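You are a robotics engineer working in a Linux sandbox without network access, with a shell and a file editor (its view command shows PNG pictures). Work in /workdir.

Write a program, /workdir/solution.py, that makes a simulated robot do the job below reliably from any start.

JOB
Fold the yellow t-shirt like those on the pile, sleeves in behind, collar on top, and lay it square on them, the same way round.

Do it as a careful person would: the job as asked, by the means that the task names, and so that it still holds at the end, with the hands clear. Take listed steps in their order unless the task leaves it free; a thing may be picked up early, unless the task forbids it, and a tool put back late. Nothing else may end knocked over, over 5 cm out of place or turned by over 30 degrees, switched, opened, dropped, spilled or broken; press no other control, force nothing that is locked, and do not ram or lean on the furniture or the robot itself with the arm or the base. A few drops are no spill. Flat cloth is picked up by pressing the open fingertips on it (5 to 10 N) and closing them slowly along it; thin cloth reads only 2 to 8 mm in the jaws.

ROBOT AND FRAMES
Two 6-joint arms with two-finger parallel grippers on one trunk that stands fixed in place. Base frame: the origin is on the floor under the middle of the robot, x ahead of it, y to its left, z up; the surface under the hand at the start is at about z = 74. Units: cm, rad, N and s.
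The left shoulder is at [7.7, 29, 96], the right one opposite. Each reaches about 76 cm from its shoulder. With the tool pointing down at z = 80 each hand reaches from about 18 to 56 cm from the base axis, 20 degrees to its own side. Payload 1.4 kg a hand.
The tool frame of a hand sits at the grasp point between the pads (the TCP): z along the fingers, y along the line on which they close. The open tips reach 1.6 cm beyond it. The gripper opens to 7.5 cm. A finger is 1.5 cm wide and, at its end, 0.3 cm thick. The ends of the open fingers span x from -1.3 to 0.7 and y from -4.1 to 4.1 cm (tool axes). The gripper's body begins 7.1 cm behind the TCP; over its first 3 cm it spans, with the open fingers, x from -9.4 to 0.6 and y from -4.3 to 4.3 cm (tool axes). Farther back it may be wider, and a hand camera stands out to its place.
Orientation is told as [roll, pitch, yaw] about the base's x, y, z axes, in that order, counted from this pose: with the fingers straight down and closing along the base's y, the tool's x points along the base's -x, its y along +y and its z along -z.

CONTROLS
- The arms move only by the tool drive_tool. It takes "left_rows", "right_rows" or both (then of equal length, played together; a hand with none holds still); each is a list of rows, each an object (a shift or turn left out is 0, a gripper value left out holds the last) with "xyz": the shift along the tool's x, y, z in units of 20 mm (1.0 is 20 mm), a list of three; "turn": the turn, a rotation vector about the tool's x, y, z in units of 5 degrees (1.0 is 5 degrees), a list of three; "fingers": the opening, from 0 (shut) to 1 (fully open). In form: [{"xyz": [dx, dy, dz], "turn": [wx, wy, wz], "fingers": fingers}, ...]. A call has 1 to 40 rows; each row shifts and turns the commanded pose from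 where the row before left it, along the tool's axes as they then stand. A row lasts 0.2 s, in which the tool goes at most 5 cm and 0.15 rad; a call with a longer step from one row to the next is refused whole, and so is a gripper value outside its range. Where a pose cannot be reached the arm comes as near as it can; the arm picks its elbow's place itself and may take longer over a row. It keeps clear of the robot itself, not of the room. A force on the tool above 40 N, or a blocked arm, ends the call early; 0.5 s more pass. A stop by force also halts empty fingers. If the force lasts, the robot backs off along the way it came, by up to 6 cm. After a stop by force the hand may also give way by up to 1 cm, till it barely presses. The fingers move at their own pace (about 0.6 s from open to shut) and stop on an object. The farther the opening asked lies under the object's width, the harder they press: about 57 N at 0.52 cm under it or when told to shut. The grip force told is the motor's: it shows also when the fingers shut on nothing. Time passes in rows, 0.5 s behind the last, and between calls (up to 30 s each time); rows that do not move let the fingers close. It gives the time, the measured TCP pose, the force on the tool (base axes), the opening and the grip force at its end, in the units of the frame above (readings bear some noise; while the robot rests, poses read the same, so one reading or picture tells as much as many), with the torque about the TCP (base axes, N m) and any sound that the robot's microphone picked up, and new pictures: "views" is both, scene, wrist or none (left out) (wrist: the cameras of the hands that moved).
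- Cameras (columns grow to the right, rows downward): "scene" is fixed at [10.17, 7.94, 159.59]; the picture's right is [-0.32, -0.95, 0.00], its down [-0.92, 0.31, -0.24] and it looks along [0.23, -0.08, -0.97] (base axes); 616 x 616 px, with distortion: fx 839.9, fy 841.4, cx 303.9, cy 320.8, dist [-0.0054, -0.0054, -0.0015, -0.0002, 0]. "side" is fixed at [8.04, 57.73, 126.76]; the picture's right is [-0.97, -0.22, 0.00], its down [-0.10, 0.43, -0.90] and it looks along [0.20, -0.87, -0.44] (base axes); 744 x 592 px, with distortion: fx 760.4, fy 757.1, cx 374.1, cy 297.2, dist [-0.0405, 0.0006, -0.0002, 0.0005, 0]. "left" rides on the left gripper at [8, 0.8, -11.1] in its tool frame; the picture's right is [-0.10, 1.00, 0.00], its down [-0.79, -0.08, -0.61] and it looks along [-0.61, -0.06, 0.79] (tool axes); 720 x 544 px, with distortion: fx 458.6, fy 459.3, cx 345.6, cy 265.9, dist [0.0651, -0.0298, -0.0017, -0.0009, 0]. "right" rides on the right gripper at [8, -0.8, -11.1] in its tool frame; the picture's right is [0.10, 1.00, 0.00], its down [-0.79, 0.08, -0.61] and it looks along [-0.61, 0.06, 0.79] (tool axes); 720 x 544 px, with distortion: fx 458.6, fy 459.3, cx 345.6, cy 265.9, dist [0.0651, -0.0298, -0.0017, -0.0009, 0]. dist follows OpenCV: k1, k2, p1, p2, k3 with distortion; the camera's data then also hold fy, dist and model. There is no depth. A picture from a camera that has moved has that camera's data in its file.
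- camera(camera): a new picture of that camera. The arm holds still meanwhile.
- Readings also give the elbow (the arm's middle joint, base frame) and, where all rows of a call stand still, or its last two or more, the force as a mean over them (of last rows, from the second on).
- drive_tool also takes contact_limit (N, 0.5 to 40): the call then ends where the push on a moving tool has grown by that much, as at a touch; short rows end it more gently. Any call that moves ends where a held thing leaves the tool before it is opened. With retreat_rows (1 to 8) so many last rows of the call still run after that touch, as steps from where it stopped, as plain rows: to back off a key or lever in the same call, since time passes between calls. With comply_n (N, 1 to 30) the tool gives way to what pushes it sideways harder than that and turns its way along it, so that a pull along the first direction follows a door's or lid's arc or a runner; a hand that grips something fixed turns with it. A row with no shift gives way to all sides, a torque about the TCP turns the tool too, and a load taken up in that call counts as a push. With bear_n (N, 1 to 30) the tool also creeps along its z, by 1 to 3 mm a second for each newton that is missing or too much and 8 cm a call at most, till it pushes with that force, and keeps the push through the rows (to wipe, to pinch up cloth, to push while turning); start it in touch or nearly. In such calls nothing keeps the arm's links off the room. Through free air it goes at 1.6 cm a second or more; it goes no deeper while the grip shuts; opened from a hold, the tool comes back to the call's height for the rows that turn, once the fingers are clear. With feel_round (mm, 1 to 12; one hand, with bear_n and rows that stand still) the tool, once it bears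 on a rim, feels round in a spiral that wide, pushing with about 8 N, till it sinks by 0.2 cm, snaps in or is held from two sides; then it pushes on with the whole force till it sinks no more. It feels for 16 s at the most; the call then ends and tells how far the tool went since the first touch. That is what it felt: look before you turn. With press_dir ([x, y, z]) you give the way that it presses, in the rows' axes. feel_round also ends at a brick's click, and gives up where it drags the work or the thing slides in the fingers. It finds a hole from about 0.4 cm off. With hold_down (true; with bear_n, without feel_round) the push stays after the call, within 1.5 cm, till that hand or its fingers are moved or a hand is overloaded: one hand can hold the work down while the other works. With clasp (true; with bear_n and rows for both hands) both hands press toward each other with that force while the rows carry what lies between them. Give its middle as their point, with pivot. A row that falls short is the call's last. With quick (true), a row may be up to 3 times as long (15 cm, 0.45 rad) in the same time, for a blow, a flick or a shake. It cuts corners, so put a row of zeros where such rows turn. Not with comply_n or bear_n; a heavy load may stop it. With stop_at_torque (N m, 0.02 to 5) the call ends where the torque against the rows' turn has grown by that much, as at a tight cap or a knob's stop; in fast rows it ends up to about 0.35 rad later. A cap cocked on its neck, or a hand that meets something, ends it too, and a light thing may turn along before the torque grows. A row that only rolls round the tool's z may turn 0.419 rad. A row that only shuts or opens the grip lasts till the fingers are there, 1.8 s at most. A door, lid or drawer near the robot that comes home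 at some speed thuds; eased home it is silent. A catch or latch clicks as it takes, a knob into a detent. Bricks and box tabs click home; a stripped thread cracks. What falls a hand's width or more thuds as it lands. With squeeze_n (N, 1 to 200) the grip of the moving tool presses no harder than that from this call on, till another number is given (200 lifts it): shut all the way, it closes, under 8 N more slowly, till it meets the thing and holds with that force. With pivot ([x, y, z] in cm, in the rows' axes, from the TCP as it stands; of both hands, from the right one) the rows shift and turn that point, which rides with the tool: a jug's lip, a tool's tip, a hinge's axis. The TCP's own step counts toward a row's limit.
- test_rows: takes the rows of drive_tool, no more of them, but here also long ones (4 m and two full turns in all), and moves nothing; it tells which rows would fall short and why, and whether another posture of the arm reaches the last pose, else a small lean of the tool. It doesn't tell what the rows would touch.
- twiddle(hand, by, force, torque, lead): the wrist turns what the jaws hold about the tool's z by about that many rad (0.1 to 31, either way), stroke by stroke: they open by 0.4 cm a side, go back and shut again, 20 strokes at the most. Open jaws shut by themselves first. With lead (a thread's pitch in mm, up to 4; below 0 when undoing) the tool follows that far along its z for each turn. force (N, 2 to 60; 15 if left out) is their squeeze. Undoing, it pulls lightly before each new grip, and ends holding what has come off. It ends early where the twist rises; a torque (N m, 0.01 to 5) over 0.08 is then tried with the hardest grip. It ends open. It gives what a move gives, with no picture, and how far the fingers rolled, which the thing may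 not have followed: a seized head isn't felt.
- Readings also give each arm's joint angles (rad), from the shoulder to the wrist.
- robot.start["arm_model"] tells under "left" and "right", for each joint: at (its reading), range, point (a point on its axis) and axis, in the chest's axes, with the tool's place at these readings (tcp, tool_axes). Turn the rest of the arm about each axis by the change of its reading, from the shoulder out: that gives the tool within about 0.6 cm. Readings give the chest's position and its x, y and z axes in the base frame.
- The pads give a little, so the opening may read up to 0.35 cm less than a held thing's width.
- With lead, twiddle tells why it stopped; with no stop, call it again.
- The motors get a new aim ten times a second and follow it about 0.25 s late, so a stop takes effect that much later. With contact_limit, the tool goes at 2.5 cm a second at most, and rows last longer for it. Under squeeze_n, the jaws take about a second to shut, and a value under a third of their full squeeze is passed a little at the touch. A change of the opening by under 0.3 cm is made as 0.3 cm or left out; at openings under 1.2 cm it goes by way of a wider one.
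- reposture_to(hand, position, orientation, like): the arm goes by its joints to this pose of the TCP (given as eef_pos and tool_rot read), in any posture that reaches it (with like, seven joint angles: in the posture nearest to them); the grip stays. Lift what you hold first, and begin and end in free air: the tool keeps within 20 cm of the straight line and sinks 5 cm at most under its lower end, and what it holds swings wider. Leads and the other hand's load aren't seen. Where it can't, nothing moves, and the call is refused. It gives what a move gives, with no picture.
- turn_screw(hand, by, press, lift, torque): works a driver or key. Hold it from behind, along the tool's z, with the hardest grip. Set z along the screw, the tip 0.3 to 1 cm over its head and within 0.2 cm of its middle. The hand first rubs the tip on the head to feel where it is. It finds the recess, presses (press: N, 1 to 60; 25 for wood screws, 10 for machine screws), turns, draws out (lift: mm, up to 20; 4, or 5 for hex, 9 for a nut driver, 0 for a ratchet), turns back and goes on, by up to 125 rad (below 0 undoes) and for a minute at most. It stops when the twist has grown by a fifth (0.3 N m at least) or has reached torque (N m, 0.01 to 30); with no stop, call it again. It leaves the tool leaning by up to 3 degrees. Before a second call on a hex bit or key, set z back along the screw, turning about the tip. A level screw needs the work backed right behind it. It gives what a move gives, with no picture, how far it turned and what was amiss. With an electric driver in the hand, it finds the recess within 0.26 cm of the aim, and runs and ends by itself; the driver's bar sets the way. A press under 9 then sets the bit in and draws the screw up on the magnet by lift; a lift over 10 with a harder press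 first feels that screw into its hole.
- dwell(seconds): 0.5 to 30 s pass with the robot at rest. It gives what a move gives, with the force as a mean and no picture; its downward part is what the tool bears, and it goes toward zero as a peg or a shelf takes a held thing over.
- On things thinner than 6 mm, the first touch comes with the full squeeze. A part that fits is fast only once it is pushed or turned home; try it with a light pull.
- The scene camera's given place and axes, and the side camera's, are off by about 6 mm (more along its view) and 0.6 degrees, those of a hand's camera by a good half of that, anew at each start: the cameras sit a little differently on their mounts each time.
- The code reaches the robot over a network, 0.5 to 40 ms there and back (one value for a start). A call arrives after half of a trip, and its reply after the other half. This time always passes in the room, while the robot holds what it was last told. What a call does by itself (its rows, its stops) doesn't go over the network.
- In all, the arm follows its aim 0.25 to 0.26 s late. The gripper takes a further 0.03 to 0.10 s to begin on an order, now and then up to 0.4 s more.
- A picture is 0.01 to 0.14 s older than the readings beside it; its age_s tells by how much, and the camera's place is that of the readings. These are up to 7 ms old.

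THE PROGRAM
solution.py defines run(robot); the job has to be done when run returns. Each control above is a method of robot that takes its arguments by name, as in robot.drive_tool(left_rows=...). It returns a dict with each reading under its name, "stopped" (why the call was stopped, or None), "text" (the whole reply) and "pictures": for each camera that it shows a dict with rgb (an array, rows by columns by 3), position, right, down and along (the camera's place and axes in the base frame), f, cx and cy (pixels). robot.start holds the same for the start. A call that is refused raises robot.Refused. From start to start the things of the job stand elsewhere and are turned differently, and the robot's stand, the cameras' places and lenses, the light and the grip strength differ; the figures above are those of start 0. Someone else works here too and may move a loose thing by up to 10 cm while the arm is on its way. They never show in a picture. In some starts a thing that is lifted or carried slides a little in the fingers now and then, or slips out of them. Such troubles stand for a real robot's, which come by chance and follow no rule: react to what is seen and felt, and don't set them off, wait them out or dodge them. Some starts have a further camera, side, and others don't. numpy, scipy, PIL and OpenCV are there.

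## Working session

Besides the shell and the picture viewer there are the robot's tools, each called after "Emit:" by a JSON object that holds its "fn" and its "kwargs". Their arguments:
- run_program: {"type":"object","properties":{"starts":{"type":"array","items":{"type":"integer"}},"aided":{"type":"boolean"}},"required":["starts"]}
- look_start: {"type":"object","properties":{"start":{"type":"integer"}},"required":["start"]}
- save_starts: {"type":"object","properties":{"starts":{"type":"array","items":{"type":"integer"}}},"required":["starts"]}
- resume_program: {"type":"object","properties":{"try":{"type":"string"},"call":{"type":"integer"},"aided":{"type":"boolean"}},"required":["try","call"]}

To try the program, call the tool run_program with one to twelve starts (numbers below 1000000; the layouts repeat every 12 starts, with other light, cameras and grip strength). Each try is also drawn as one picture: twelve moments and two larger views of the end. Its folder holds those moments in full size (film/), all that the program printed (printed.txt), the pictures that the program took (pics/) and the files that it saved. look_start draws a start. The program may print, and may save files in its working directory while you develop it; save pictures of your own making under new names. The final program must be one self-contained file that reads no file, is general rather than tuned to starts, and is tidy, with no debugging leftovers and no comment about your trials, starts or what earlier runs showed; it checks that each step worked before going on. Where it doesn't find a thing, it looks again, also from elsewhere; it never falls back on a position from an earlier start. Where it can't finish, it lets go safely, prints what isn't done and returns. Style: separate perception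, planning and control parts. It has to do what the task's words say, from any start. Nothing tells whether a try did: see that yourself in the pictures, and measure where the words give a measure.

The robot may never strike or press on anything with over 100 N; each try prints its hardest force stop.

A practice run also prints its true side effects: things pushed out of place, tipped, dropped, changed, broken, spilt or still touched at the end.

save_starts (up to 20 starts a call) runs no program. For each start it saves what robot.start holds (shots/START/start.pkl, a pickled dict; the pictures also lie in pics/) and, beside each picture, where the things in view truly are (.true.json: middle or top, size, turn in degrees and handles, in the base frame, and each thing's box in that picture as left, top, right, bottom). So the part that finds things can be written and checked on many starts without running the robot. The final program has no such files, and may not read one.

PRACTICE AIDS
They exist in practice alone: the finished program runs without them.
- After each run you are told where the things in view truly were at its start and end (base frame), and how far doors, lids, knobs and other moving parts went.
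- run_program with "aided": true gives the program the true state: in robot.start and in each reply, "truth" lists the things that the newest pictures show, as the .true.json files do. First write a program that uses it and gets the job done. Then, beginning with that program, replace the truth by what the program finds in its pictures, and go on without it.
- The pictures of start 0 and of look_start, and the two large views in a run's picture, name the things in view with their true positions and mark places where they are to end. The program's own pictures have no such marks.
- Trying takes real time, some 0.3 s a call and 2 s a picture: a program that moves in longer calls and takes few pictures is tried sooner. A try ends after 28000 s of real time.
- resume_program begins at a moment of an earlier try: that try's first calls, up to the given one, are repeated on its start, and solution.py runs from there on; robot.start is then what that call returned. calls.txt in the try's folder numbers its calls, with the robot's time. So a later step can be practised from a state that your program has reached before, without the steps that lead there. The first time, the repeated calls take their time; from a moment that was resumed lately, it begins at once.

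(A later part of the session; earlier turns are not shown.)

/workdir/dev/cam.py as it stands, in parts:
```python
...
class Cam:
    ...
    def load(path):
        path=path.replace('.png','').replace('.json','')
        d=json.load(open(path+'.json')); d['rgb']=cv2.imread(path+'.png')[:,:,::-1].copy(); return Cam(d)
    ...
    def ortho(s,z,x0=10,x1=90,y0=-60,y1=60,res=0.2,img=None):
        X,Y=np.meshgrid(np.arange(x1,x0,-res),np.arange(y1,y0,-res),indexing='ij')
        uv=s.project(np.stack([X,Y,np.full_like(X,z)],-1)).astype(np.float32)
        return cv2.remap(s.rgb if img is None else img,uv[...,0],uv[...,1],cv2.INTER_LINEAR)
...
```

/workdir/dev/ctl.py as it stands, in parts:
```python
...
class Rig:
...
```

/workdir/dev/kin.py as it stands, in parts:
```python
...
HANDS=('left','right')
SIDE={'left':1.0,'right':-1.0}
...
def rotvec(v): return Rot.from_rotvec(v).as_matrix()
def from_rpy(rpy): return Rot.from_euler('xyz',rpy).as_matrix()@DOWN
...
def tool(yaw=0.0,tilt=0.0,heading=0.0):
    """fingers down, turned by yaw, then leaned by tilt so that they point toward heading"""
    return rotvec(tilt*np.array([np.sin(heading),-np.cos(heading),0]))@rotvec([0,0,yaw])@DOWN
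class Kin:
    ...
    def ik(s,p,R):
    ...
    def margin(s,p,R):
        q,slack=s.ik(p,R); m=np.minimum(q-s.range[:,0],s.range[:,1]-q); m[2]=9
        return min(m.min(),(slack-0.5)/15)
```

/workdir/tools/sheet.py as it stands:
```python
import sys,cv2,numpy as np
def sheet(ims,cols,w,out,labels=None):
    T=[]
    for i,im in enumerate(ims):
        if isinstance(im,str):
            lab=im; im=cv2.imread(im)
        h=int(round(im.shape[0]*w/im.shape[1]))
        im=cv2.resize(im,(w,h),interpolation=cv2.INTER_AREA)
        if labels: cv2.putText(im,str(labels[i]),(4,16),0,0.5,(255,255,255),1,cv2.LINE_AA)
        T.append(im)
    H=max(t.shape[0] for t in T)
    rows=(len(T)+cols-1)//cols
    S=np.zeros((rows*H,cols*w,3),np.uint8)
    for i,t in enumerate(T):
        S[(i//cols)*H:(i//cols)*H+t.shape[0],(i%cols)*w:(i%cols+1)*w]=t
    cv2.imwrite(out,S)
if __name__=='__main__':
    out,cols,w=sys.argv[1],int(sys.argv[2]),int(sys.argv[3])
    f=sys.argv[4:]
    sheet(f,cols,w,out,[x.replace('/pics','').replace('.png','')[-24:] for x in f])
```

View /workdir/v/a.jpg

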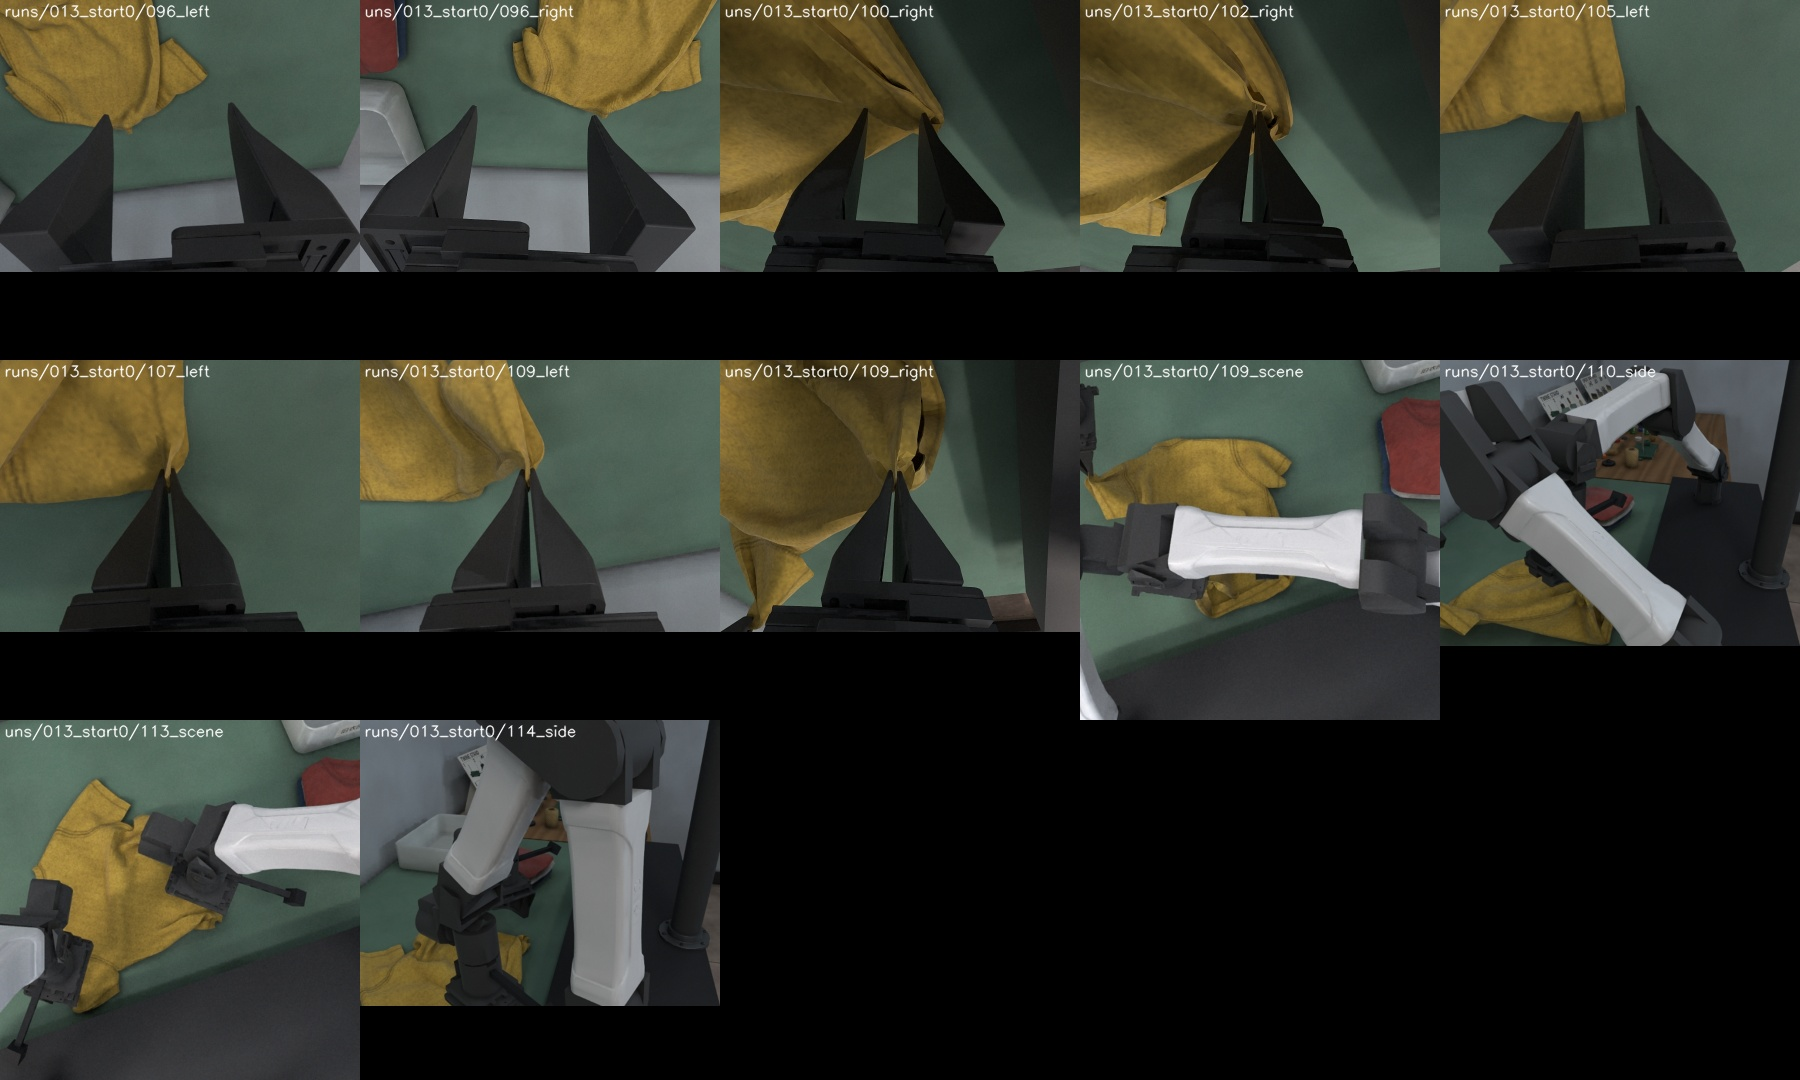

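```bash
cd /workdir; grep -o "{.*}" runs/013_start0/log.txt; grep -E "^t=(18|19|20)" runs/013_start0/log.txt | cut -c1-100
```

```text
{'right hand out of reac': "row 6 (row 6: the arm would meet the robot's body; short by 0.3 cm and 0.0 rad)"}
{'right hand out of reac': "row 1 (row 1: the arm would meet the robot's body; short by 0.5 cm and 0.0 rad)"}
{'right hand out of reac': 'row 8 (row 8: the arm would meet the other arm; short by 0.3 cm and 0.0 rad)', 'the left forearm leant': ''}
{'the left forearm leant': ''}
{'left hand out of reach': "row 2 (row 2: the arm would meet the robot's body; short by 2.7 cm and 0.017 rad)"}
t=181.0 (2.7s) r:[23.71 15.95 87.68] err[ 0.09 -0.47  0.1 ] [-1.2 -0.1  0.5] F[ 0.1 -0.3  1.2] w3.5 
t=182.7 (5.5s) r:[23.7  16.13 77.04] err[ 0.08 -0.29  0.46] [-1.1  0.4  0.6] F[ 0.2 -0.8  1.1] w3.5 
t=183.5 (4.1s) r:[23.75 16.25 77.03] err[ 0.13 -0.17  2.95] [-0.8  0.2  0.5] F[-0.4 -0.4  2.4] w3.5 
t=188.9 (28.6s) r:[23.88 16.19 76.69] err[ 0.13 -0.06 -0.15] [-0.7 -0.   0.2] F[2.3 4.1 1.4] w0.26  
t=191.4 (15.9s) l:[47.24 23.39 88.1 ] err[-0.06  0.09  0.5 ] [ 0.5 -0.2 -0.9] F[-4.5  0.7 -0.9] w3.5
t=193.2 (12.1s) l:[47.35 23.44 77.42] err[0.05 0.14 0.82] [ 0.5  0.2 -0.2] F[ 0.  -0.2  2.6] w3.5   
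t=194.9 (12.4s) l:[47.37 23.32 75.81] err[0.07 0.02 1.71] [ 0.3 -0.  -0.3] F[ 0.4 -0.4  3.9] w3.5 st
t=203.8 (63.2s) l:[47.44 23.24 75.7 ] err[ 0.13 -0.08  0.08] [ 0.3 -0.1 -0.1] F[2.7 1.2 4.4] w0.29  
t=206.0 (17.5s) l:[47.62 22.62 89.92] err[ -8.38   0.62 -26.08] [ 8.2 53.6  1.1] F[-1.3  0.7 -0.2] w
```

```bash
cd /workdir; cat > solution.py <<'E'
import sys,os,json; sys.path.insert(0,'/workdir/dev')
from ctl import *
def run(robot):
    g=Rig(robot); rng=np.random.default_rng(int(os.getcwd().split('start')[-1])); t0=time.time(); f=open('samples.jsonl','w')
    def sample(h,p):
        for _ in range(30):
            az=g.az(h,p); R=tool(az+rng.uniform(-1.7,1.7)*rng.choice([0.3,1]),rng.uniform(0,0.8 if p[2]<95 else 1.5),az+rng.normal()*0.6)
            if g.kin[h].margin(p,R)>0.1: return p,R
    while time.time()-t0<330:
        two=rng.random()<0.6; way={}
        if two:
            c=np.array([rng.uniform(28,58),rng.uniform(-15,20),rng.choice([77,77,85,rng.uniform(77,125)])]); a=rng.uniform(-1.7,1.7); d=np.array([np.sin(a),np.cos(a),0])
            for h in HANDS:
                s=sample(h,c+d*SIDE[h]*16)
                if s is not None: way[h]=[s,(c+d*SIDE[h]*1,s[1])]
            if len(way)<2: continue
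        else:
            h=rng.choice(HANDS); p=np.array([32,SIDE[h]*rng.uniform(5,55),rng.choice([77,77,rng.uniform(77,115)])]); s=sample(h,p)
            if s is None: continue
            way[h]=[s,(p-[24,0,0],s[1])]
        args={}; poses={}
        for h,(a,b) in way.items():
            p0,R0=g.cmd[h]; path=[]
            for i in range(1,7): path.append((p0+(a[0]-p0)*i/6,R0@rotvec(Rot.from_matrix(R0.T@a[1]).as_rotvec()*i/6)))
            for i in range(1,31): path.append((a[0]+(b[0]-a[0])*i/30,a[1]))
            rows=[]; p,R=p0,R0
            for q,Q in path:
                rows.append({'xyz':(R.T@(q-p)/2).tolist(),'turn':(Rot.from_matrix(R.T@Q).as_rotvec()/np.radians(5)).tolist()}); p,R=q,Q
            args[h+'_rows']=rows; poses[h]=[(q.tolist(),Q.tolist()) for q,Q in path]
        if min(g.kin[h].margin(np.array(q),np.array(Q)) for h in poses for q,Q in poses[h][:22])<0.04: continue
        r=robot.test_rows(**args)
        f.write(json.dumps({'poses':poses,'text':r['text']})+'\n'); f.flush()
E
```

```text
(no output)
```

Emit:
{"fn": "run_program", "kwargs": {"starts": [0,1,2,3,4,5,6,7]}}

```text
start 0: the program ran to its end; ended at 38 s after 716 calls; force stops 0; side effects: none; picture: runs/014_start0/film.png
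truly, at the start (base frame, cm): yellow t-shirt middle [37.7, 0.4, 76.2], its own corners (two of the hem, then the upper outer ends) [[34.4, -6.0, 75.7], [33.4, -3.0, 74.1], [39.1, -2.1, 74.1], [28.6, 7.7, 74.1]], the middle of its top edge [40.2, 3.3, 74.4], 23% lying open; folded red t-shirt middle [37.9, -35.3, 79.1], turned -109.0 degrees; folded white t-shirt middle [37.4, -36.0, 77.0], turned -108.0 degrees; folded blue t-shirt middle [38.0, -35.6, 75.0], turned -110.0 degrees
truly, at the end (base frame, cm): yellow t-shirt middle [37.7, 0.4, 76.2], its own corners (two of the hem, then the upper outer ends) [[34.4, -6.0, 75.7], [33.4, -3.0, 74.1], [39.1, -2.1, 74.1], [28.6, 7.7, 74.1]], the middle of its top edge [40.2, 3.3, 74.4], 23% lying open; folded red t-shirt middle [37.9, -35.3, 79.1], turned -109.0 degrees; folded white t-shirt middle [37.4, -36.0, 77.0], turned -108.0 degrees; folded blue t-shirt middle [38.0, -35.6, 75.0], turned -110.0 degrees

start 1: the program ran to its end; ended at 14 s after 741 calls; force stops 0; side effects: none; picture: runs/014_start1/film.png
truly, at the start (base frame, cm): yellow t-shirt middle [38.3, 8.4, 76.2], its own corners (two of the hem, then the upper outer ends) [[33.2, 3.2, 75.7], [33.1, 6.4, 74.1], [38.9, 5.5, 74.1], [31.7, 18.0, 74.1]], the middle of its top edge [41.5, 10.4, 74.4], 23% lying open; folded red t-shirt middle [33.9, -22.0, 79.1], turned -93.0 degrees; folded white t-shirt middle [33.8, -22.7, 77.0], turned -92.0 degrees; folded blue t-shirt middle [34.3, -22.1, 75.0], turned -95.0 degrees
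truly, at the end (base frame, cm): yellow t-shirt middle [38.3, 8.4, 76.2], its own corners (two of the hem, then the upper outer ends) [[33.2, 3.2, 75.7], [33.1, 6.4, 74.1], [38.9, 5.5, 74.1], [31.7, 18.0, 74.1]], the middle of its top edge [41.5, 10.4, 74.4], 23% lying open; folded red t-shirt middle [33.9, -22.0, 79.1], turned -93.0 degrees; folded white t-shirt middle [33.8, -22.7, 77.0], turned -92.0 degrees; folded blue t-shirt middle [34.3, -22.1, 75.0], turned -95.0 degrees

start 2: the program ran to its end; ended at 15 s after 761 calls; force stops 0; side effects: none; picture: runs/014_start2/film.png
truly, at the start (base frame, cm): yellow t-shirt middle [36.7, 1.5, 76.2], its own corners (two of the hem, then the upper outer ends) [[32.2, -4.2, 75.7], [31.8, -1.0, 74.1], [37.6, -1.3, 74.1], [29.4, 10.5, 74.1]], the middle of its top edge [39.8, 3.7, 74.4], 23% lying open; folded red t-shirt middle [31.5, -24.2, 79.1], turned -86.0 degrees; folded white t-shirt middle [31.4, -24.6, 77.0], turned -85.0 degrees; folded blue t-shirt middle [32.0, -24.2, 75.0], turned -88.0 degrees
truly, at the end (base frame, cm): yellow t-shirt middle [36.7, 1.5, 76.2], its own corners (two of the hem, then the upper outer ends) [[32.2, -4.2, 75.7], [31.8, -1.0, 74.1], [37.6, -1.3, 74.1], [29.4, 10.5, 74.1]], the middle of its top edge [39.8, 3.7, 74.4], 23% lying open; folded red t-shirt middle [31.5, -24.2, 79.1], turned -86.0 degrees; folded white t-shirt middle [31.4, -24.6, 77.0], turned -85.0 degrees; folded blue t-shirt middle [32.0, -24.2, 75.0], turned -88.0 degrees

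start 3: the program ran to its end; ended at 26 s after 728 calls; force stops 0; side effects: none; picture: runs/014_start3/film.png
truly, at the start (base frame, cm): yellow t-shirt middle [43.5, 0.5, 76.2], its own corners (two of the hem, then the upper outer ends) [[36.8, -2.3, 75.7], [38.0, 0.7, 74.1], [43.0, -2.4, 74.1], [41.3, 11.9, 74.1]], the middle of its top edge [47.3, 1.0, 74.4], 23% lying open; folded red t-shirt middle [40.1, -31.5, 79.1], turned -122.0 degrees; folded white t-shirt middle [39.2, -32.0, 77.0], turned -120.0 degrees; folded blue t-shirt middle [39.9, -31.6, 75.0], turned -123.0 degrees
truly, at the end (base frame, cm): yellow t-shirt middle [43.5, 0.5, 76.2], its own corners (two of the hem, then the upper outer ends) [[36.8, -2.3, 75.7], [38.0, 0.7, 74.1], [43.0, -2.4, 74.1], [41.3, 11.9, 74.1]], the middle of its top edge [47.3, 1.0, 74.4], 23% lying open; folded red t-shirt middle [40.1, -31.5, 79.1], turned -122.0 degrees; folded white t-shirt middle [39.2, -32.0, 77.0], turned -120.0 degrees; folded blue t-shirt middle [39.9, -31.6, 75.0], turned -123.0 degrees

start 4: the program ran to its end; ended at 39 s after 773 calls; force stops 0; side effects: none; picture: runs/014_start4/film.png
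truly, at the start (base frame, cm): yellow t-shirt middle [45.9, -14.9, 76.2], its own corners (two of the hem, then the upper outer ends) [[39.6, -18.5, 75.7], [40.5, -15.4, 74.1], [45.8, -17.8, 74.1], [42.4, -3.8, 74.1]], the middle of its top edge [49.6, -14.0, 74.4], 23% lying open; folded red t-shirt middle [36.3, -36.4, 79.1], turned -85.0 degrees; folded white t-shirt middle [36.2, -36.8, 77.0], turned -84.0 degrees; folded blue t-shirt middle [36.8, -36.3, 75.0], turned -87.0 degrees
truly, at the end (base frame, cm): yellow t-shirt middle [45.9, -14.9, 76.2], its own corners (two of the hem, then the upper outer ends) [[39.6, -18.5, 75.7], [40.5, -15.4, 74.1], [45.8, -17.8, 74.1], [42.4, -3.8, 74.1]], the middle of its top edge [49.6, -14.0, 74.4], 23% lying open; folded red t-shirt middle [36.3, -36.4, 79.1], turned -85.0 degrees; folded white t-shirt middle [36.2, -36.8, 77.0], turned -84.0 degrees; folded blue t-shirt middle [36.8, -36.3, 75.0], turned -87.0 degrees

start 5: the program ran to its end; ended at 29 s after 786 calls; force stops 0; side effects: none; picture: runs/014_start5/film.png
truly, at the start (base frame, cm): yellow t-shirt middle [38.1, -11.4, 76.2], its own corners (two of the hem, then the upper outer ends) [[31.6, -14.7, 75.7], [32.6, -11.6, 74.1], [37.8, -14.3, 74.1], [35.1, -0.2, 74.1]], the middle of its top edge [41.9, -10.6, 74.4], 24% lying open; folded red t-shirt middle [29.7, -39.1, 79.1], turned -88.0 degrees; folded white t-shirt middle [29.7, -39.6, 77.0], turned -87.0 degrees; folded blue t-shirt middle [30.2, -39.1, 75.0], turned -90.0 degrees
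truly, at the end (base frame, cm): yellow t-shirt middle [38.1, -11.4, 76.2], its own corners (two of the hem, then the upper outer ends) [[31.6, -14.7, 75.7], [32.6, -11.6, 74.1], [37.8, -14.3, 74.1], [35.1, -0.2, 74.1]], the middle of its top edge [41.9, -10.6, 74.4], 24% lying open; folded red t-shirt middle [29.7, -39.1, 79.1], turned -88.0 degrees; folded white t-shirt middle [29.7, -39.6, 77.0], turned -87.0 degrees; folded blue t-shirt middle [30.2, -39.1, 75.0], turned -90.0 degrees

start 6: the program ran to its end; ended at 14 s after 830 calls; force stops 0; side effects: none; picture: runs/014_start6/film.png
truly, at the start (base frame, cm): yellow t-shirt middle [45.7, -0.8, 76.2], its own corners (two of the hem, then the upper outer ends) [[38.6, -2.6, 75.7], [40.2, 0.2, 74.1], [44.8, -3.5, 74.1], [45.1, 10.9, 74.1]], the middle of its top edge [49.5, -0.8, 74.4], 23% lying open; folded red t-shirt middle [50.0, -23.7, 79.1], turned -111.0 degrees; folded white t-shirt middle [49.4, -24.3, 77.0], turned -110.0 degrees; folded blue t-shirt middle [50.0, -24.0, 75.0], turned -113.0 degrees
truly, at the end (base frame, cm): yellow t-shirt middle [45.7, -0.8, 76.2], its own corners (two of the hem, then the upper outer ends) [[38.6, -2.6, 75.7], [40.2, 0.2, 74.1], [44.8, -3.5, 74.1], [45.1, 10.9, 74.1]], the middle of its top edge [49.5, -0.8, 74.4], 23% lying open; folded red t-shirt middle [50.0, -23.7, 79.1], turned -111.0 degrees; folded white t-shirt middle [49.4, -24.3, 77.0], turned -110.0 degrees; folded blue t-shirt middle [50.0, -24.0, 75.0], turned -113.0 degrees

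start 7: the program ran to its end; ended at 15 s after 731 calls; force stops 0; side effects: none; picture: runs/014_start7/film.png
truly, at the start (base frame, cm): yellow t-shirt middle [30.5, -6.0, 76.2], its own corners (two of the hem, then the upper outer ends) [[24.7, -10.3, 75.7], [25.1, -7.1, 74.1], [30.7, -8.8, 74.1], [25.7, 4.6, 74.1]], the middle of its top edge [34.1, -4.5, 74.4], 23% lying open; folded red t-shirt middle [32.5, -25.4, 79.1], turned -91.0 degrees; folded white t-shirt middle [32.5, -26.1, 77.0], turned -90.0 degrees; folded blue t-shirt middle [33.0, -25.5, 75.0], turned -93.0 degrees
truly, at the end (base frame, cm): yellow t-shirt middle [30.5, -6.0, 76.2], its own corners (two of the hem, then the upper outer ends) [[24.7, -10.3, 75.7], [25.1, -7.1, 74.1], [30.7, -8.8, 74.1], [25.7, 4.6, 74.1]], the middle of its top edge [34.1, -4.5, 74.4], 23% lying open; folded red t-shirt middle [32.5, -25.4, 79.1], turned -91.0 degrees; folded white t-shirt middle [32.5, -26.1, 77.0], turned -90.0 degrees; folded blue t-shirt middle [33.0, -25.5, 75.0], turned -93.0 degrees
```

```bash
cd /workdir; wc -l runs/014*/samples.jsonl; python3 -c "
import json
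for l in list(open('runs/014_start0/samples.jsonl'))[:8]: print(json.loads(l)['text'][:420].replace('\n',' | '))"
```

```text
     716 runs/014_start0/samples.jsonl
     741 runs/014_start1/samples.jsonl
     761 runs/014_start2/samples.jsonl
     728 runs/014_start3/samples.jsonl
     773 runs/014_start4/samples.jsonl
     786 runs/014_start5/samples.jsonl
     830 runs/014_start6/samples.jsonl
     731 runs/014_start7/samples.jsonl
    6066 total
right hand would fall short: row 15, 16, 17, 18, 19, 20, 21, 22, 23, 24, 25, 26, 27, 28, 29, 30, 31, 32, 33, 34, 35, 36 (row 15: the arm would meet the robot's body; short by 0.9 cm and 0.0 rad; no clear posture reaches the last pose from here)
every row is in reach
left hand would fall short: row 28 (row 28: the arm would meet the other arm; short by 0.4 cm and 0.0 rad; another posture of the arm reaches the last pose)
left hand would fall short: row 17 (row 17: the arm would meet the other arm; short by 0.5 cm and 0.0 rad; another posture of the arm reaches the last pose)
left hand would fall short: row 28 (row 28: the arm would meet the other arm; short by 0.4 cm and 0.0 rad; another posture of the arm reaches the last pose)
every row is in reach
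left hand would fall short: row 21, 22, 23, 24, 25, 26, 27, 28, 29, 30, 31, 32, 33, 34, 35, 36 (row 21: the arm would meet the robot's body; short by 0.6 cm and 0.0 rad; no clear posture reaches the last pose from here)
right hand would fall short: row 20, 21, 22, 23, 24, 25, 26, 27, 28, 29, 30, 31, 32, 33, 34, 35, 36 (row 20: the arm would meet the robot's body; short by 0.7 cm and 0.0 rad; no clear posture reaches the last pose from here)
```

```bash
cd /workdir; cat > dev/fitcol.py <<'E'
import pickle,sys,json,glob,re; sys.path.insert(0,'/workdir/dev')
from kin import *
from scipy.optimize import least_squares
np.set_printoptions(precision=1,suppress=True,linewidth=200)
d=pickle.load(open('/workdir/shots/0/start.pkl','rb')); K={h:Kin(d,h) for h in HANDS}
home={h:(np.array(d[h+'_eef_pos']),from_rpy(d[h+'_tool_rot'])) for h in HANDS}
def frames(h,p,R):
    k=K[h]; q,_=k.ik(p,R); az=-k.side*q[0]; e=np.array([np.cos(az),np.sin(az),0]); n=np.array([-e[1],e[0],0]); up=np.array([0,0,1.0])
    def fr(o,a): return np.c_[np.cos(a)*e-np.sin(a)*up,n*k.side,np.sin(a)*e+np.cos(a)*up,o]
    S=np.r_[k.base,k.zs]+k.off*e; F0=fr(S,q[1]); E=S+k.l1*F0[:,2]; F1=fr(E,q[1]+q[3]-k.bend); P=E+k.l2*F1[:,2]; F2=fr(P,q[1]+q[3]+q[4])
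    return np.array([F0,F1,F2,np.c_[R*[1,k.side,1],p]])
A=[];B=[]
for f in glob.glob('/workdir/runs/014*/samples.jsonl'):
    for l in open(f):
        e=json.loads(l); ms=[(int(a),b,c) for a,b,c in re.findall(r'\(row (\d+): ([^;]*); short by ([\d.]+)',e['text'])]; P=e['poses']
        def fs(i): return {h:frames(h,np.array(P[h][i][0]),np.array(P[h][i][1])) if h in P else frames(h,*home[h]) for h in HANDS}
        if not ms: 
            x=fs(35)
            if len(P)==2: A.append((x['left'],x['right'],1))
            for h in P: B.append((x[h],1))
            continue
        row,why,_=min(ms)
        if row<8: continue
        x0,x1=fs(row-2),fs(row-1)
        if 'other arm' in why and len(P)==2: A.append((x0['left'],x0['right'],1)); A.append((x1['left'],x1['right'],-1))
        elif 'body' in why and len(P)==1: h=list(P)[0]; B.append((x0[h],1)); B.append((x1[h],-1))
AL,AR,AS=[np.array(x) for x in zip(*A)]; BF,BS=[np.array(x) for x in zip(*B)]; print(len(A),len(B))
init=[(0,0,0,13,4.5),(1,0,0,0,5),(1,-4,0,8,4.5),(1,-2,0,16,4.5),(2,0,0,0,4.5),(2,-5,0,7,4),(2,0,0,8,4),
(3,-4.4,0,-12,4.5),(3,-2,3,-8,3),(3,-2,-3,-8,3),(3,-7,3,-8,3),(3,-7,-3,-8,3),(3,0,3.7,0,1.5),(3,0,-3.7,0,1.5),(3,8,0.8,-12,2.5),(3,3,0.4,-13,1.5)]
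link=np.array([i[0] for i in init]); x0=np.r_[np.array([i[1:] for i in init],float).ravel(),14,40,84,90]
def pts(F,S): return np.einsum('nkij,kj->nki',F[:,link],np.c_[S[:,:3],np.ones(len(S))])
def gaps(x):
    S=x[:-4].reshape(-1,4); a,b=pts(AL,S),pts(AR,S)
    ga=(np.linalg.norm(a[:,:,None]-b[:,None],axis=-1)-S[:,3][:,None]-S[:,3]).min((1,2))
    c=pts(BF,S)[:,1:]; bx,by,z0,z1=x[-4:]
    dd=np.stack([c[...,0]-bx,np.abs(c[...,1])-by,np.maximum(z0-c[...,2],c[...,2]-z1)],-1)
    gb=(np.linalg.norm(np.maximum(dd,0),axis=-1)+np.minimum(dd.max(-1),0)-S[1:,3]).min(1)
    return ga,gb
def res(x):
    ga,gb=gaps(x); return np.r_[np.minimum(ga*AS,0),np.minimum(gb*BS,0),(x-x0)*0.5]
r=least_squares(res,x0,loss='soft_l1',max_nfev=25); x=r.x
for l,s in zip(link,x[:-4].reshape(-1,4)): print((int(l),)+tuple(np.round(s,1).tolist()),end=', ')
print(x[-4:]); ga,gb=gaps(x)
for n,g,s in (('arm',ga,AS),('body',gb,BS)): print(n,np.percentile(g[s<0],[1,10,50,90,99,99.8]),np.percentile(g[s>0],[0.2,1,10,50]))
E
time python3 dev/fitcol.py
```

```text
3010 7452
(0, 4.4, 0.5, 12.8, 7.1), (1, -3.1, -14.3, -14.5, 11.5), (1, -5.4, -4.7, -4.9, 11.9), (1, 23.5, -7.1, -16.8, -3.9), (2, 1.4, -9.2, -1.0, 1.3), (2, -26.0, -2.7, 7.0, -13.1), (2, 3.6, -0.2, 11.9, 0.9), (3, -4.4, -9.2, -66.1, -25.9), (3, -2.0, 11.9, -8.0, -4.3), (3, -0.1, -5.9, -6.0, 0.9), (3, -13.3, 4.7, -3.4, 1.5), (3, -22.4, -18.8, -4.0, -3.0), (3, 1.1, 2.7, -2.9, 2.5), (3, -6.7, -6.3, -3.3, 1.7), (3, 8.7, 0.9, -15.4, -0.0), (3, 1.0, -0.4, -11.1, 0.5), [16.4 43.8 81.6 91.4]
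arm [-2.  -0.8  0.6  2.4  4.2  5.5] [-2.8 -2.1 -0.7  0.6]
body [-3.1 -1.2 -0.4  1.1  5.5  9.1] [-3.4 -2.1 -0.3  4.5]
real	1m18.043s
user	1m10.682s
sys	0m11.450s
```

```bash
cd /workdir; python3 - <<'E'
s=open('dev/fitcol.py').read()
s=s.replace("r=least_squares(res,x0,loss='soft_l1',max_nfev=25)","x0[-4:]=[13,42,83,90]; w=np.r_[np.tile([2.5,2.5,3,1.8],len(init)),4,5,6,5]\nr=least_squares(res,x0,loss='soft_l1',max_nfev=40,bounds=(x0-w,x0+w))")
s=s.replace("(x-x0)*0.5]","(x-x0)*0.7]")
open('dev/fitcol.py','w').write(s)
E
time python3 dev/fitcol.py
```

```text
3010 7452
(0, 0.0, 0.0, 13.0, 4.5), (1, 2.5, -0.9, -3.0, 6.8), (1, -4.0, 0.0, 8.0, 4.5), (1, 0.5, -1.3, 15.0, 2.7), (2, 2.5, -1.7, -1.1, 2.7), (2, -7.5, -2.0, 6.8, 2.2), (2, 2.0, 2.5, 9.6, 2.2), (3, -1.9, 2.5, -15.0, 2.7), (3, 0.5, 5.4, -5.0, 1.3), (3, 0.4, -5.3, -7.7, 1.2), (3, -5.7, 5.2, -6.0, 1.2), (3, -8.6, -5.1, -7.2, 1.2), (3, 2.5, 5.4, 1.6, 1.0), (3, 1.4, -4.6, 1.7, 0.8), (3, 8.9, 0.8, -15.0, 0.7), (3, 2.7, 0.7, -13.5, -0.3), [15.7 42.8 80.1 90.6]
arm [-1.8 -1.2  0.3  1.9  2.9  3.1] [-4.3 -3.5 -1.2  0.3]
body [-3.  -1.2 -0.4  0.9  8.  14.5] [-4.7 -1.8 -0.1  8.6]
real	2m40.489s
user	2m29.951s
sys	0m19.172s
```

```bash
cd /workdir; python3 - <<'E'
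s=open('dev/fitcol.py').read()
a=s.index("init=[")
s=s[:a].replace("n*k.side","n").replace("R*[1,k.side,1]","R")+"np.savez('/workdir/dev/col.npz',AL=AL,AR=AR,AS=AS,BF=BF,BS=BS)\n"
open('dev/fitcol.py','w').write(s)
E
python3 dev/fitcol.py; cat > dev/fitcol2.py <<'E'
import numpy as np
np.set_printoptions(precision=1,suppress=True,linewidth=200)
d=np.load('/workdir/dev/col.npz'); AL,AR,AS,BF,BS=[d[k] for k in 'AL AR AS BF BS'.split()]
init=[(1,0,0,0,5),(1,-4,0,8,4),(1,-2,0,16,3.5),(2,0,0,0,4),(2,-5,0,7,3.5),(2,0,0,8,3.5),
(3,-4.4,0,-12,3.5),(3,-2,3,-8,2),(3,-2,-3,-8,2),(3,-7,3,-8,2),(3,-7,-3,-8,2),(3,0,3.7,0,1.2),(3,0,-3.7,0,1.2),(3,8,0,-12,2.5),(3,3,0,-13,1.5)]
link=np.array([i[0] for i in init]); S0=np.array([i[1:] for i in init],float); S=S0.copy(); box=np.array([14,42,83,90.])
def pts(F,S): return np.einsum('nkij,kj->nki',F[:,link],np.c_[S[:,:3],np.ones(len(S))])
def ga(S):
    a,b=pts(AL,S),pts(AR,S); D=a[:,:,None]-b[:,None]; L=np.linalg.norm(D,axis=-1); G=(L-S[:,3][:,None]-S[:,3]).reshape(len(a),-1); k=G.argmin(1); n=np.arange(len(a)); i,j=np.divmod(k,len(S))
    u=D[n,i,j]/L[n,i,j,None]; J=np.zeros((len(a),len(S),4))
    J[n,i,:3]+=np.einsum('ni,nij->nj',u,AL[n,link[i],:,:3]); J[n,j,:3]-=np.einsum('ni,nij->nj',u,AR[n,link[j],:,:3]); J[n,i,3]-=1; J[n,j,3]-=1
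    return G[n,k],J
def gb(S,box):
    c=pts(BF,S); dd=np.stack([c[...,0]-box[0],np.abs(c[...,1])-box[1],np.maximum(box[2]-c[...,2],c[...,2]-box[3])],-1)
    return (np.linalg.norm(np.maximum(dd,0),axis=-1)+np.minimum(dd.max(-1),0)-S[:,3]).min(1)
def rep():
    for n,g,s in (('arm',ga(S)[0],AS),('body',gb(S,box),BS)): print(n,np.percentile(g[s<0],[1,10,50,90,97,99,99.8]),np.percentile(g[s>0],[0.2,1,10,50]))
rep()
for it in range(150):
    g,J=ga(S); r=np.where(g*AS<0,np.clip(g,-1.5,1.5),0)*np.where(AS<0,2,1); S-=0.002*(np.einsum('n,nkj->kj',r,J)+8*(S-S0))
rep(); print([(int(l),)+tuple(np.round(s,1).tolist()) for l,s in zip(link,S)])
from scipy.optimize import minimize
f=lambda b: np.minimum(np.maximum(-gb(S,b)*BS,0),2).sum()
box=minimize(f,box,method='Nelder-Mead').x; print(box); rep()
g=gb(S,box); bad=(BS<0)&(g>2.5); print(bad.mean()*2); print(np.c_[BF[bad,3,:,3],pts(BF[bad],S)[:,13]][:14])
E
python3 dev/fitcol2.py
```

```text
3010 7452
arm [-3.6 -2.3  0.2  2.1  2.6  2.8  3.3] [-6.8 -6.3 -4.7 -2. ]
body [-4.7 -3.7  0.9  3.3  6.   9.4 15.8] [-4.5 -4.1  0.2 11.4]
arm [-2.6 -1.7 -0.2  1.3  2.   2.6  3.4] [-3.8 -2.9 -1.2 -0. ]
body [-2.5 -1.5  1.6  3.8  7.1 10.4 16.9] [-2.6 -2.2  1.1 11.9]
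[(1, 0.0, 0.1, 0.0, 5.1), (1, -4.0, 0.2, 8.1, 4.2), (1, 0.2, 0.8, 15.6, 3.5), (2, 1.7, 0.0, -0.0, 2.0), (2, -10.5, -0.1, 8.4, 2.5), (2, 0.2, 0.9, 7.5, 1.2), (3, -5.5, -0.4, -12.4, 0.8), (3, -2.8, 4.0, -8.8, 0.9), (3, -1.9, -3.6, -7.9, 1.0), (3, -9.5, 5.5, -7.2, 1.3), (3, -8.9, -3.2, -7.0, 1.2), (3, -0.3, 3.9, 0.4, 0.9), (3, 0.1, -4.0, 0.1, 0.9), (3, 8.2, -0.6, -13.3, 1.3), (3, 2.2, -0.3, -14.2, 1.0)]
[16.6 43.9 75.5 87.9]
arm [-2.6 -1.7 -0.2  1.3  2.   2.6  3.4] [-3.8 -2.9 -1.2 -0. ]
body [-2.  -1.2 -0.1  2.2  7.9 12.  19. ] [-1.4 -1.1 -0.1 10.8]
0.04804079441760601
[[ 24.  -35.2  86.5  10.  -33.3  93.1]
 [ 21.6 -18.2  88.3   7.3 -22.7  92.7]
 [  9.6 -24.3  96.1   0.  -28.2 107.8]
 [ 20.8  15.   98.4   7.   22.1  96.9]
 [  8.8 -18.2  94.2  -1.2 -21.4 105.8]
 [ 14.4   5.7 103.2   3.1  16.3 105. ]
 [ 23.2  42.1  88.7  10.9  34.1  93.9]
 [ 21.6  26.1 100.5   8.4  34.4 100.1]
 [  9.6  -7.  110.1  -2.7 -16.4 108.5]
 [ 12.  -37.2  94.5   7.9 -29.6 107.5]
 [ 26.4  35.4  87.6  13.5  31.5  95.5]
 [ 12.  -22.3  98.2   2.6 -21.9 110.6]
 [ 14.4 -24.   95.1   6.7 -29.5 107.5]
 [ 16.  -35.4  92.7  19.  -36.7 108. ]]
```

```bash
cd /workdir; cat > dev/t.py <<'E'
import sys,pickle,json; sys.path.insert(0,'/workdir/dev'); sys.path.insert(0,'/workdir/tools')
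from cam import *
from sheet import sheet
def ym(rgb):
    h=cv2.cvtColor(rgb,cv2.COLOR_RGB2HSV); return ((h[...,0]>14)&(h[...,0]<34)&(h[...,1]>120)&(h[...,2]>30)).astype(np.uint8)
R='/workdir/runs/011_start0/pics/'
cs=[Cam.load(R+n) for n in ('092_scene','094_left','094_right','093_side')]
ims=[c.ortho(74.5,15,65,-20,35,0.1) for c in cs]; base=ims[0].copy()
for o,col in zip(ims[1:],((255,0,0),(0,0,255),(255,255,255))):
    cv2.drawContours(base,cv2.findContours(ym(o),cv2.RETR_EXTERNAL,cv2.CHAIN_APPROX_NONE)[0],-1,col,1)
for p in [[24.6,-6.1],[22.8,16.8],[47.7,24.0],[43.8,-10.5],[55.5,6.6]]: cv2.circle(base,(int((35-p[1])*10),int((65-p[0])*10)),4,(255,0,255),-1)
sheet([base[:,:,::-1].copy(),ims[1][:,:,::-1].copy()],2,550,'/workdir/v/a.jpg')
# start pictures: offset of the heap centre, seen by each camera
for i in range(20):
    d=pickle.load(open(f'/workdir/shots/{i}/start.pkl','rb')); o=[]
    for n in ('scene','side','left','right'):
        t=json.load(open(f'/workdir/shots/{i}/pics/000_{n}.true.json'))['things']; t=[x for x in t if 'yellow' in x['name'] and 'box' in x]
        c=Cam(d['pictures'][n]); m=ym(c.rgb); k,lab,st,_=cv2.connectedComponentsWithStats(m)
        if not t or k<2: o.append(n+' -'); continue
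        x,y,w,h,a=st[1+st[1:,4].argmax()]; o.append(f"{n} {(np.array([x,y,x+w,y+h])-t[0]['box']).tolist()}")
    if i<8: print(i,*o)
E
python3 dev/t.py
```

```text
0 scene [1, 1, 0, -1] side [2, 4, -1, 0] left [4, 3, -1, -2] right [1, 8, -2, -3]
1 scene [2, 2, -1, -2] side [2, 3, -4, -2] left [4, 4, -2, -2] right [1, 3, -3, -1]
2 scene [1, 1, -1, 0] side [2, 1, -1, -1] left [2, 4, -3, -1] right [0, 24, -1, -2]
3 scene [1, 1, 0, -1] side [2, 1, -3, 0] left [3, 3, 0, -1] right [1, 1, -1, -1]
4 scene [8, 2, -1, -1] side [1, 1, -2, -1] left [1, 3, -1, -3] right [1, 3, -1, -3]
5 scene [1, 2, -2, -1] side [1, 1, -3, -2] left [36, 4, -1, -1] right [1, 3, -3, -1]
6 scene [1, 3, -2, -1] side [1, 1, 0, -2] left [35, 1, -1, -1] right [1, 0, -2, -3]
7 scene [1, 2, -2, -1] side [1, 2, 0, 0] left [37, 25, -2, -1] right [2, 4, -3, -2]
```

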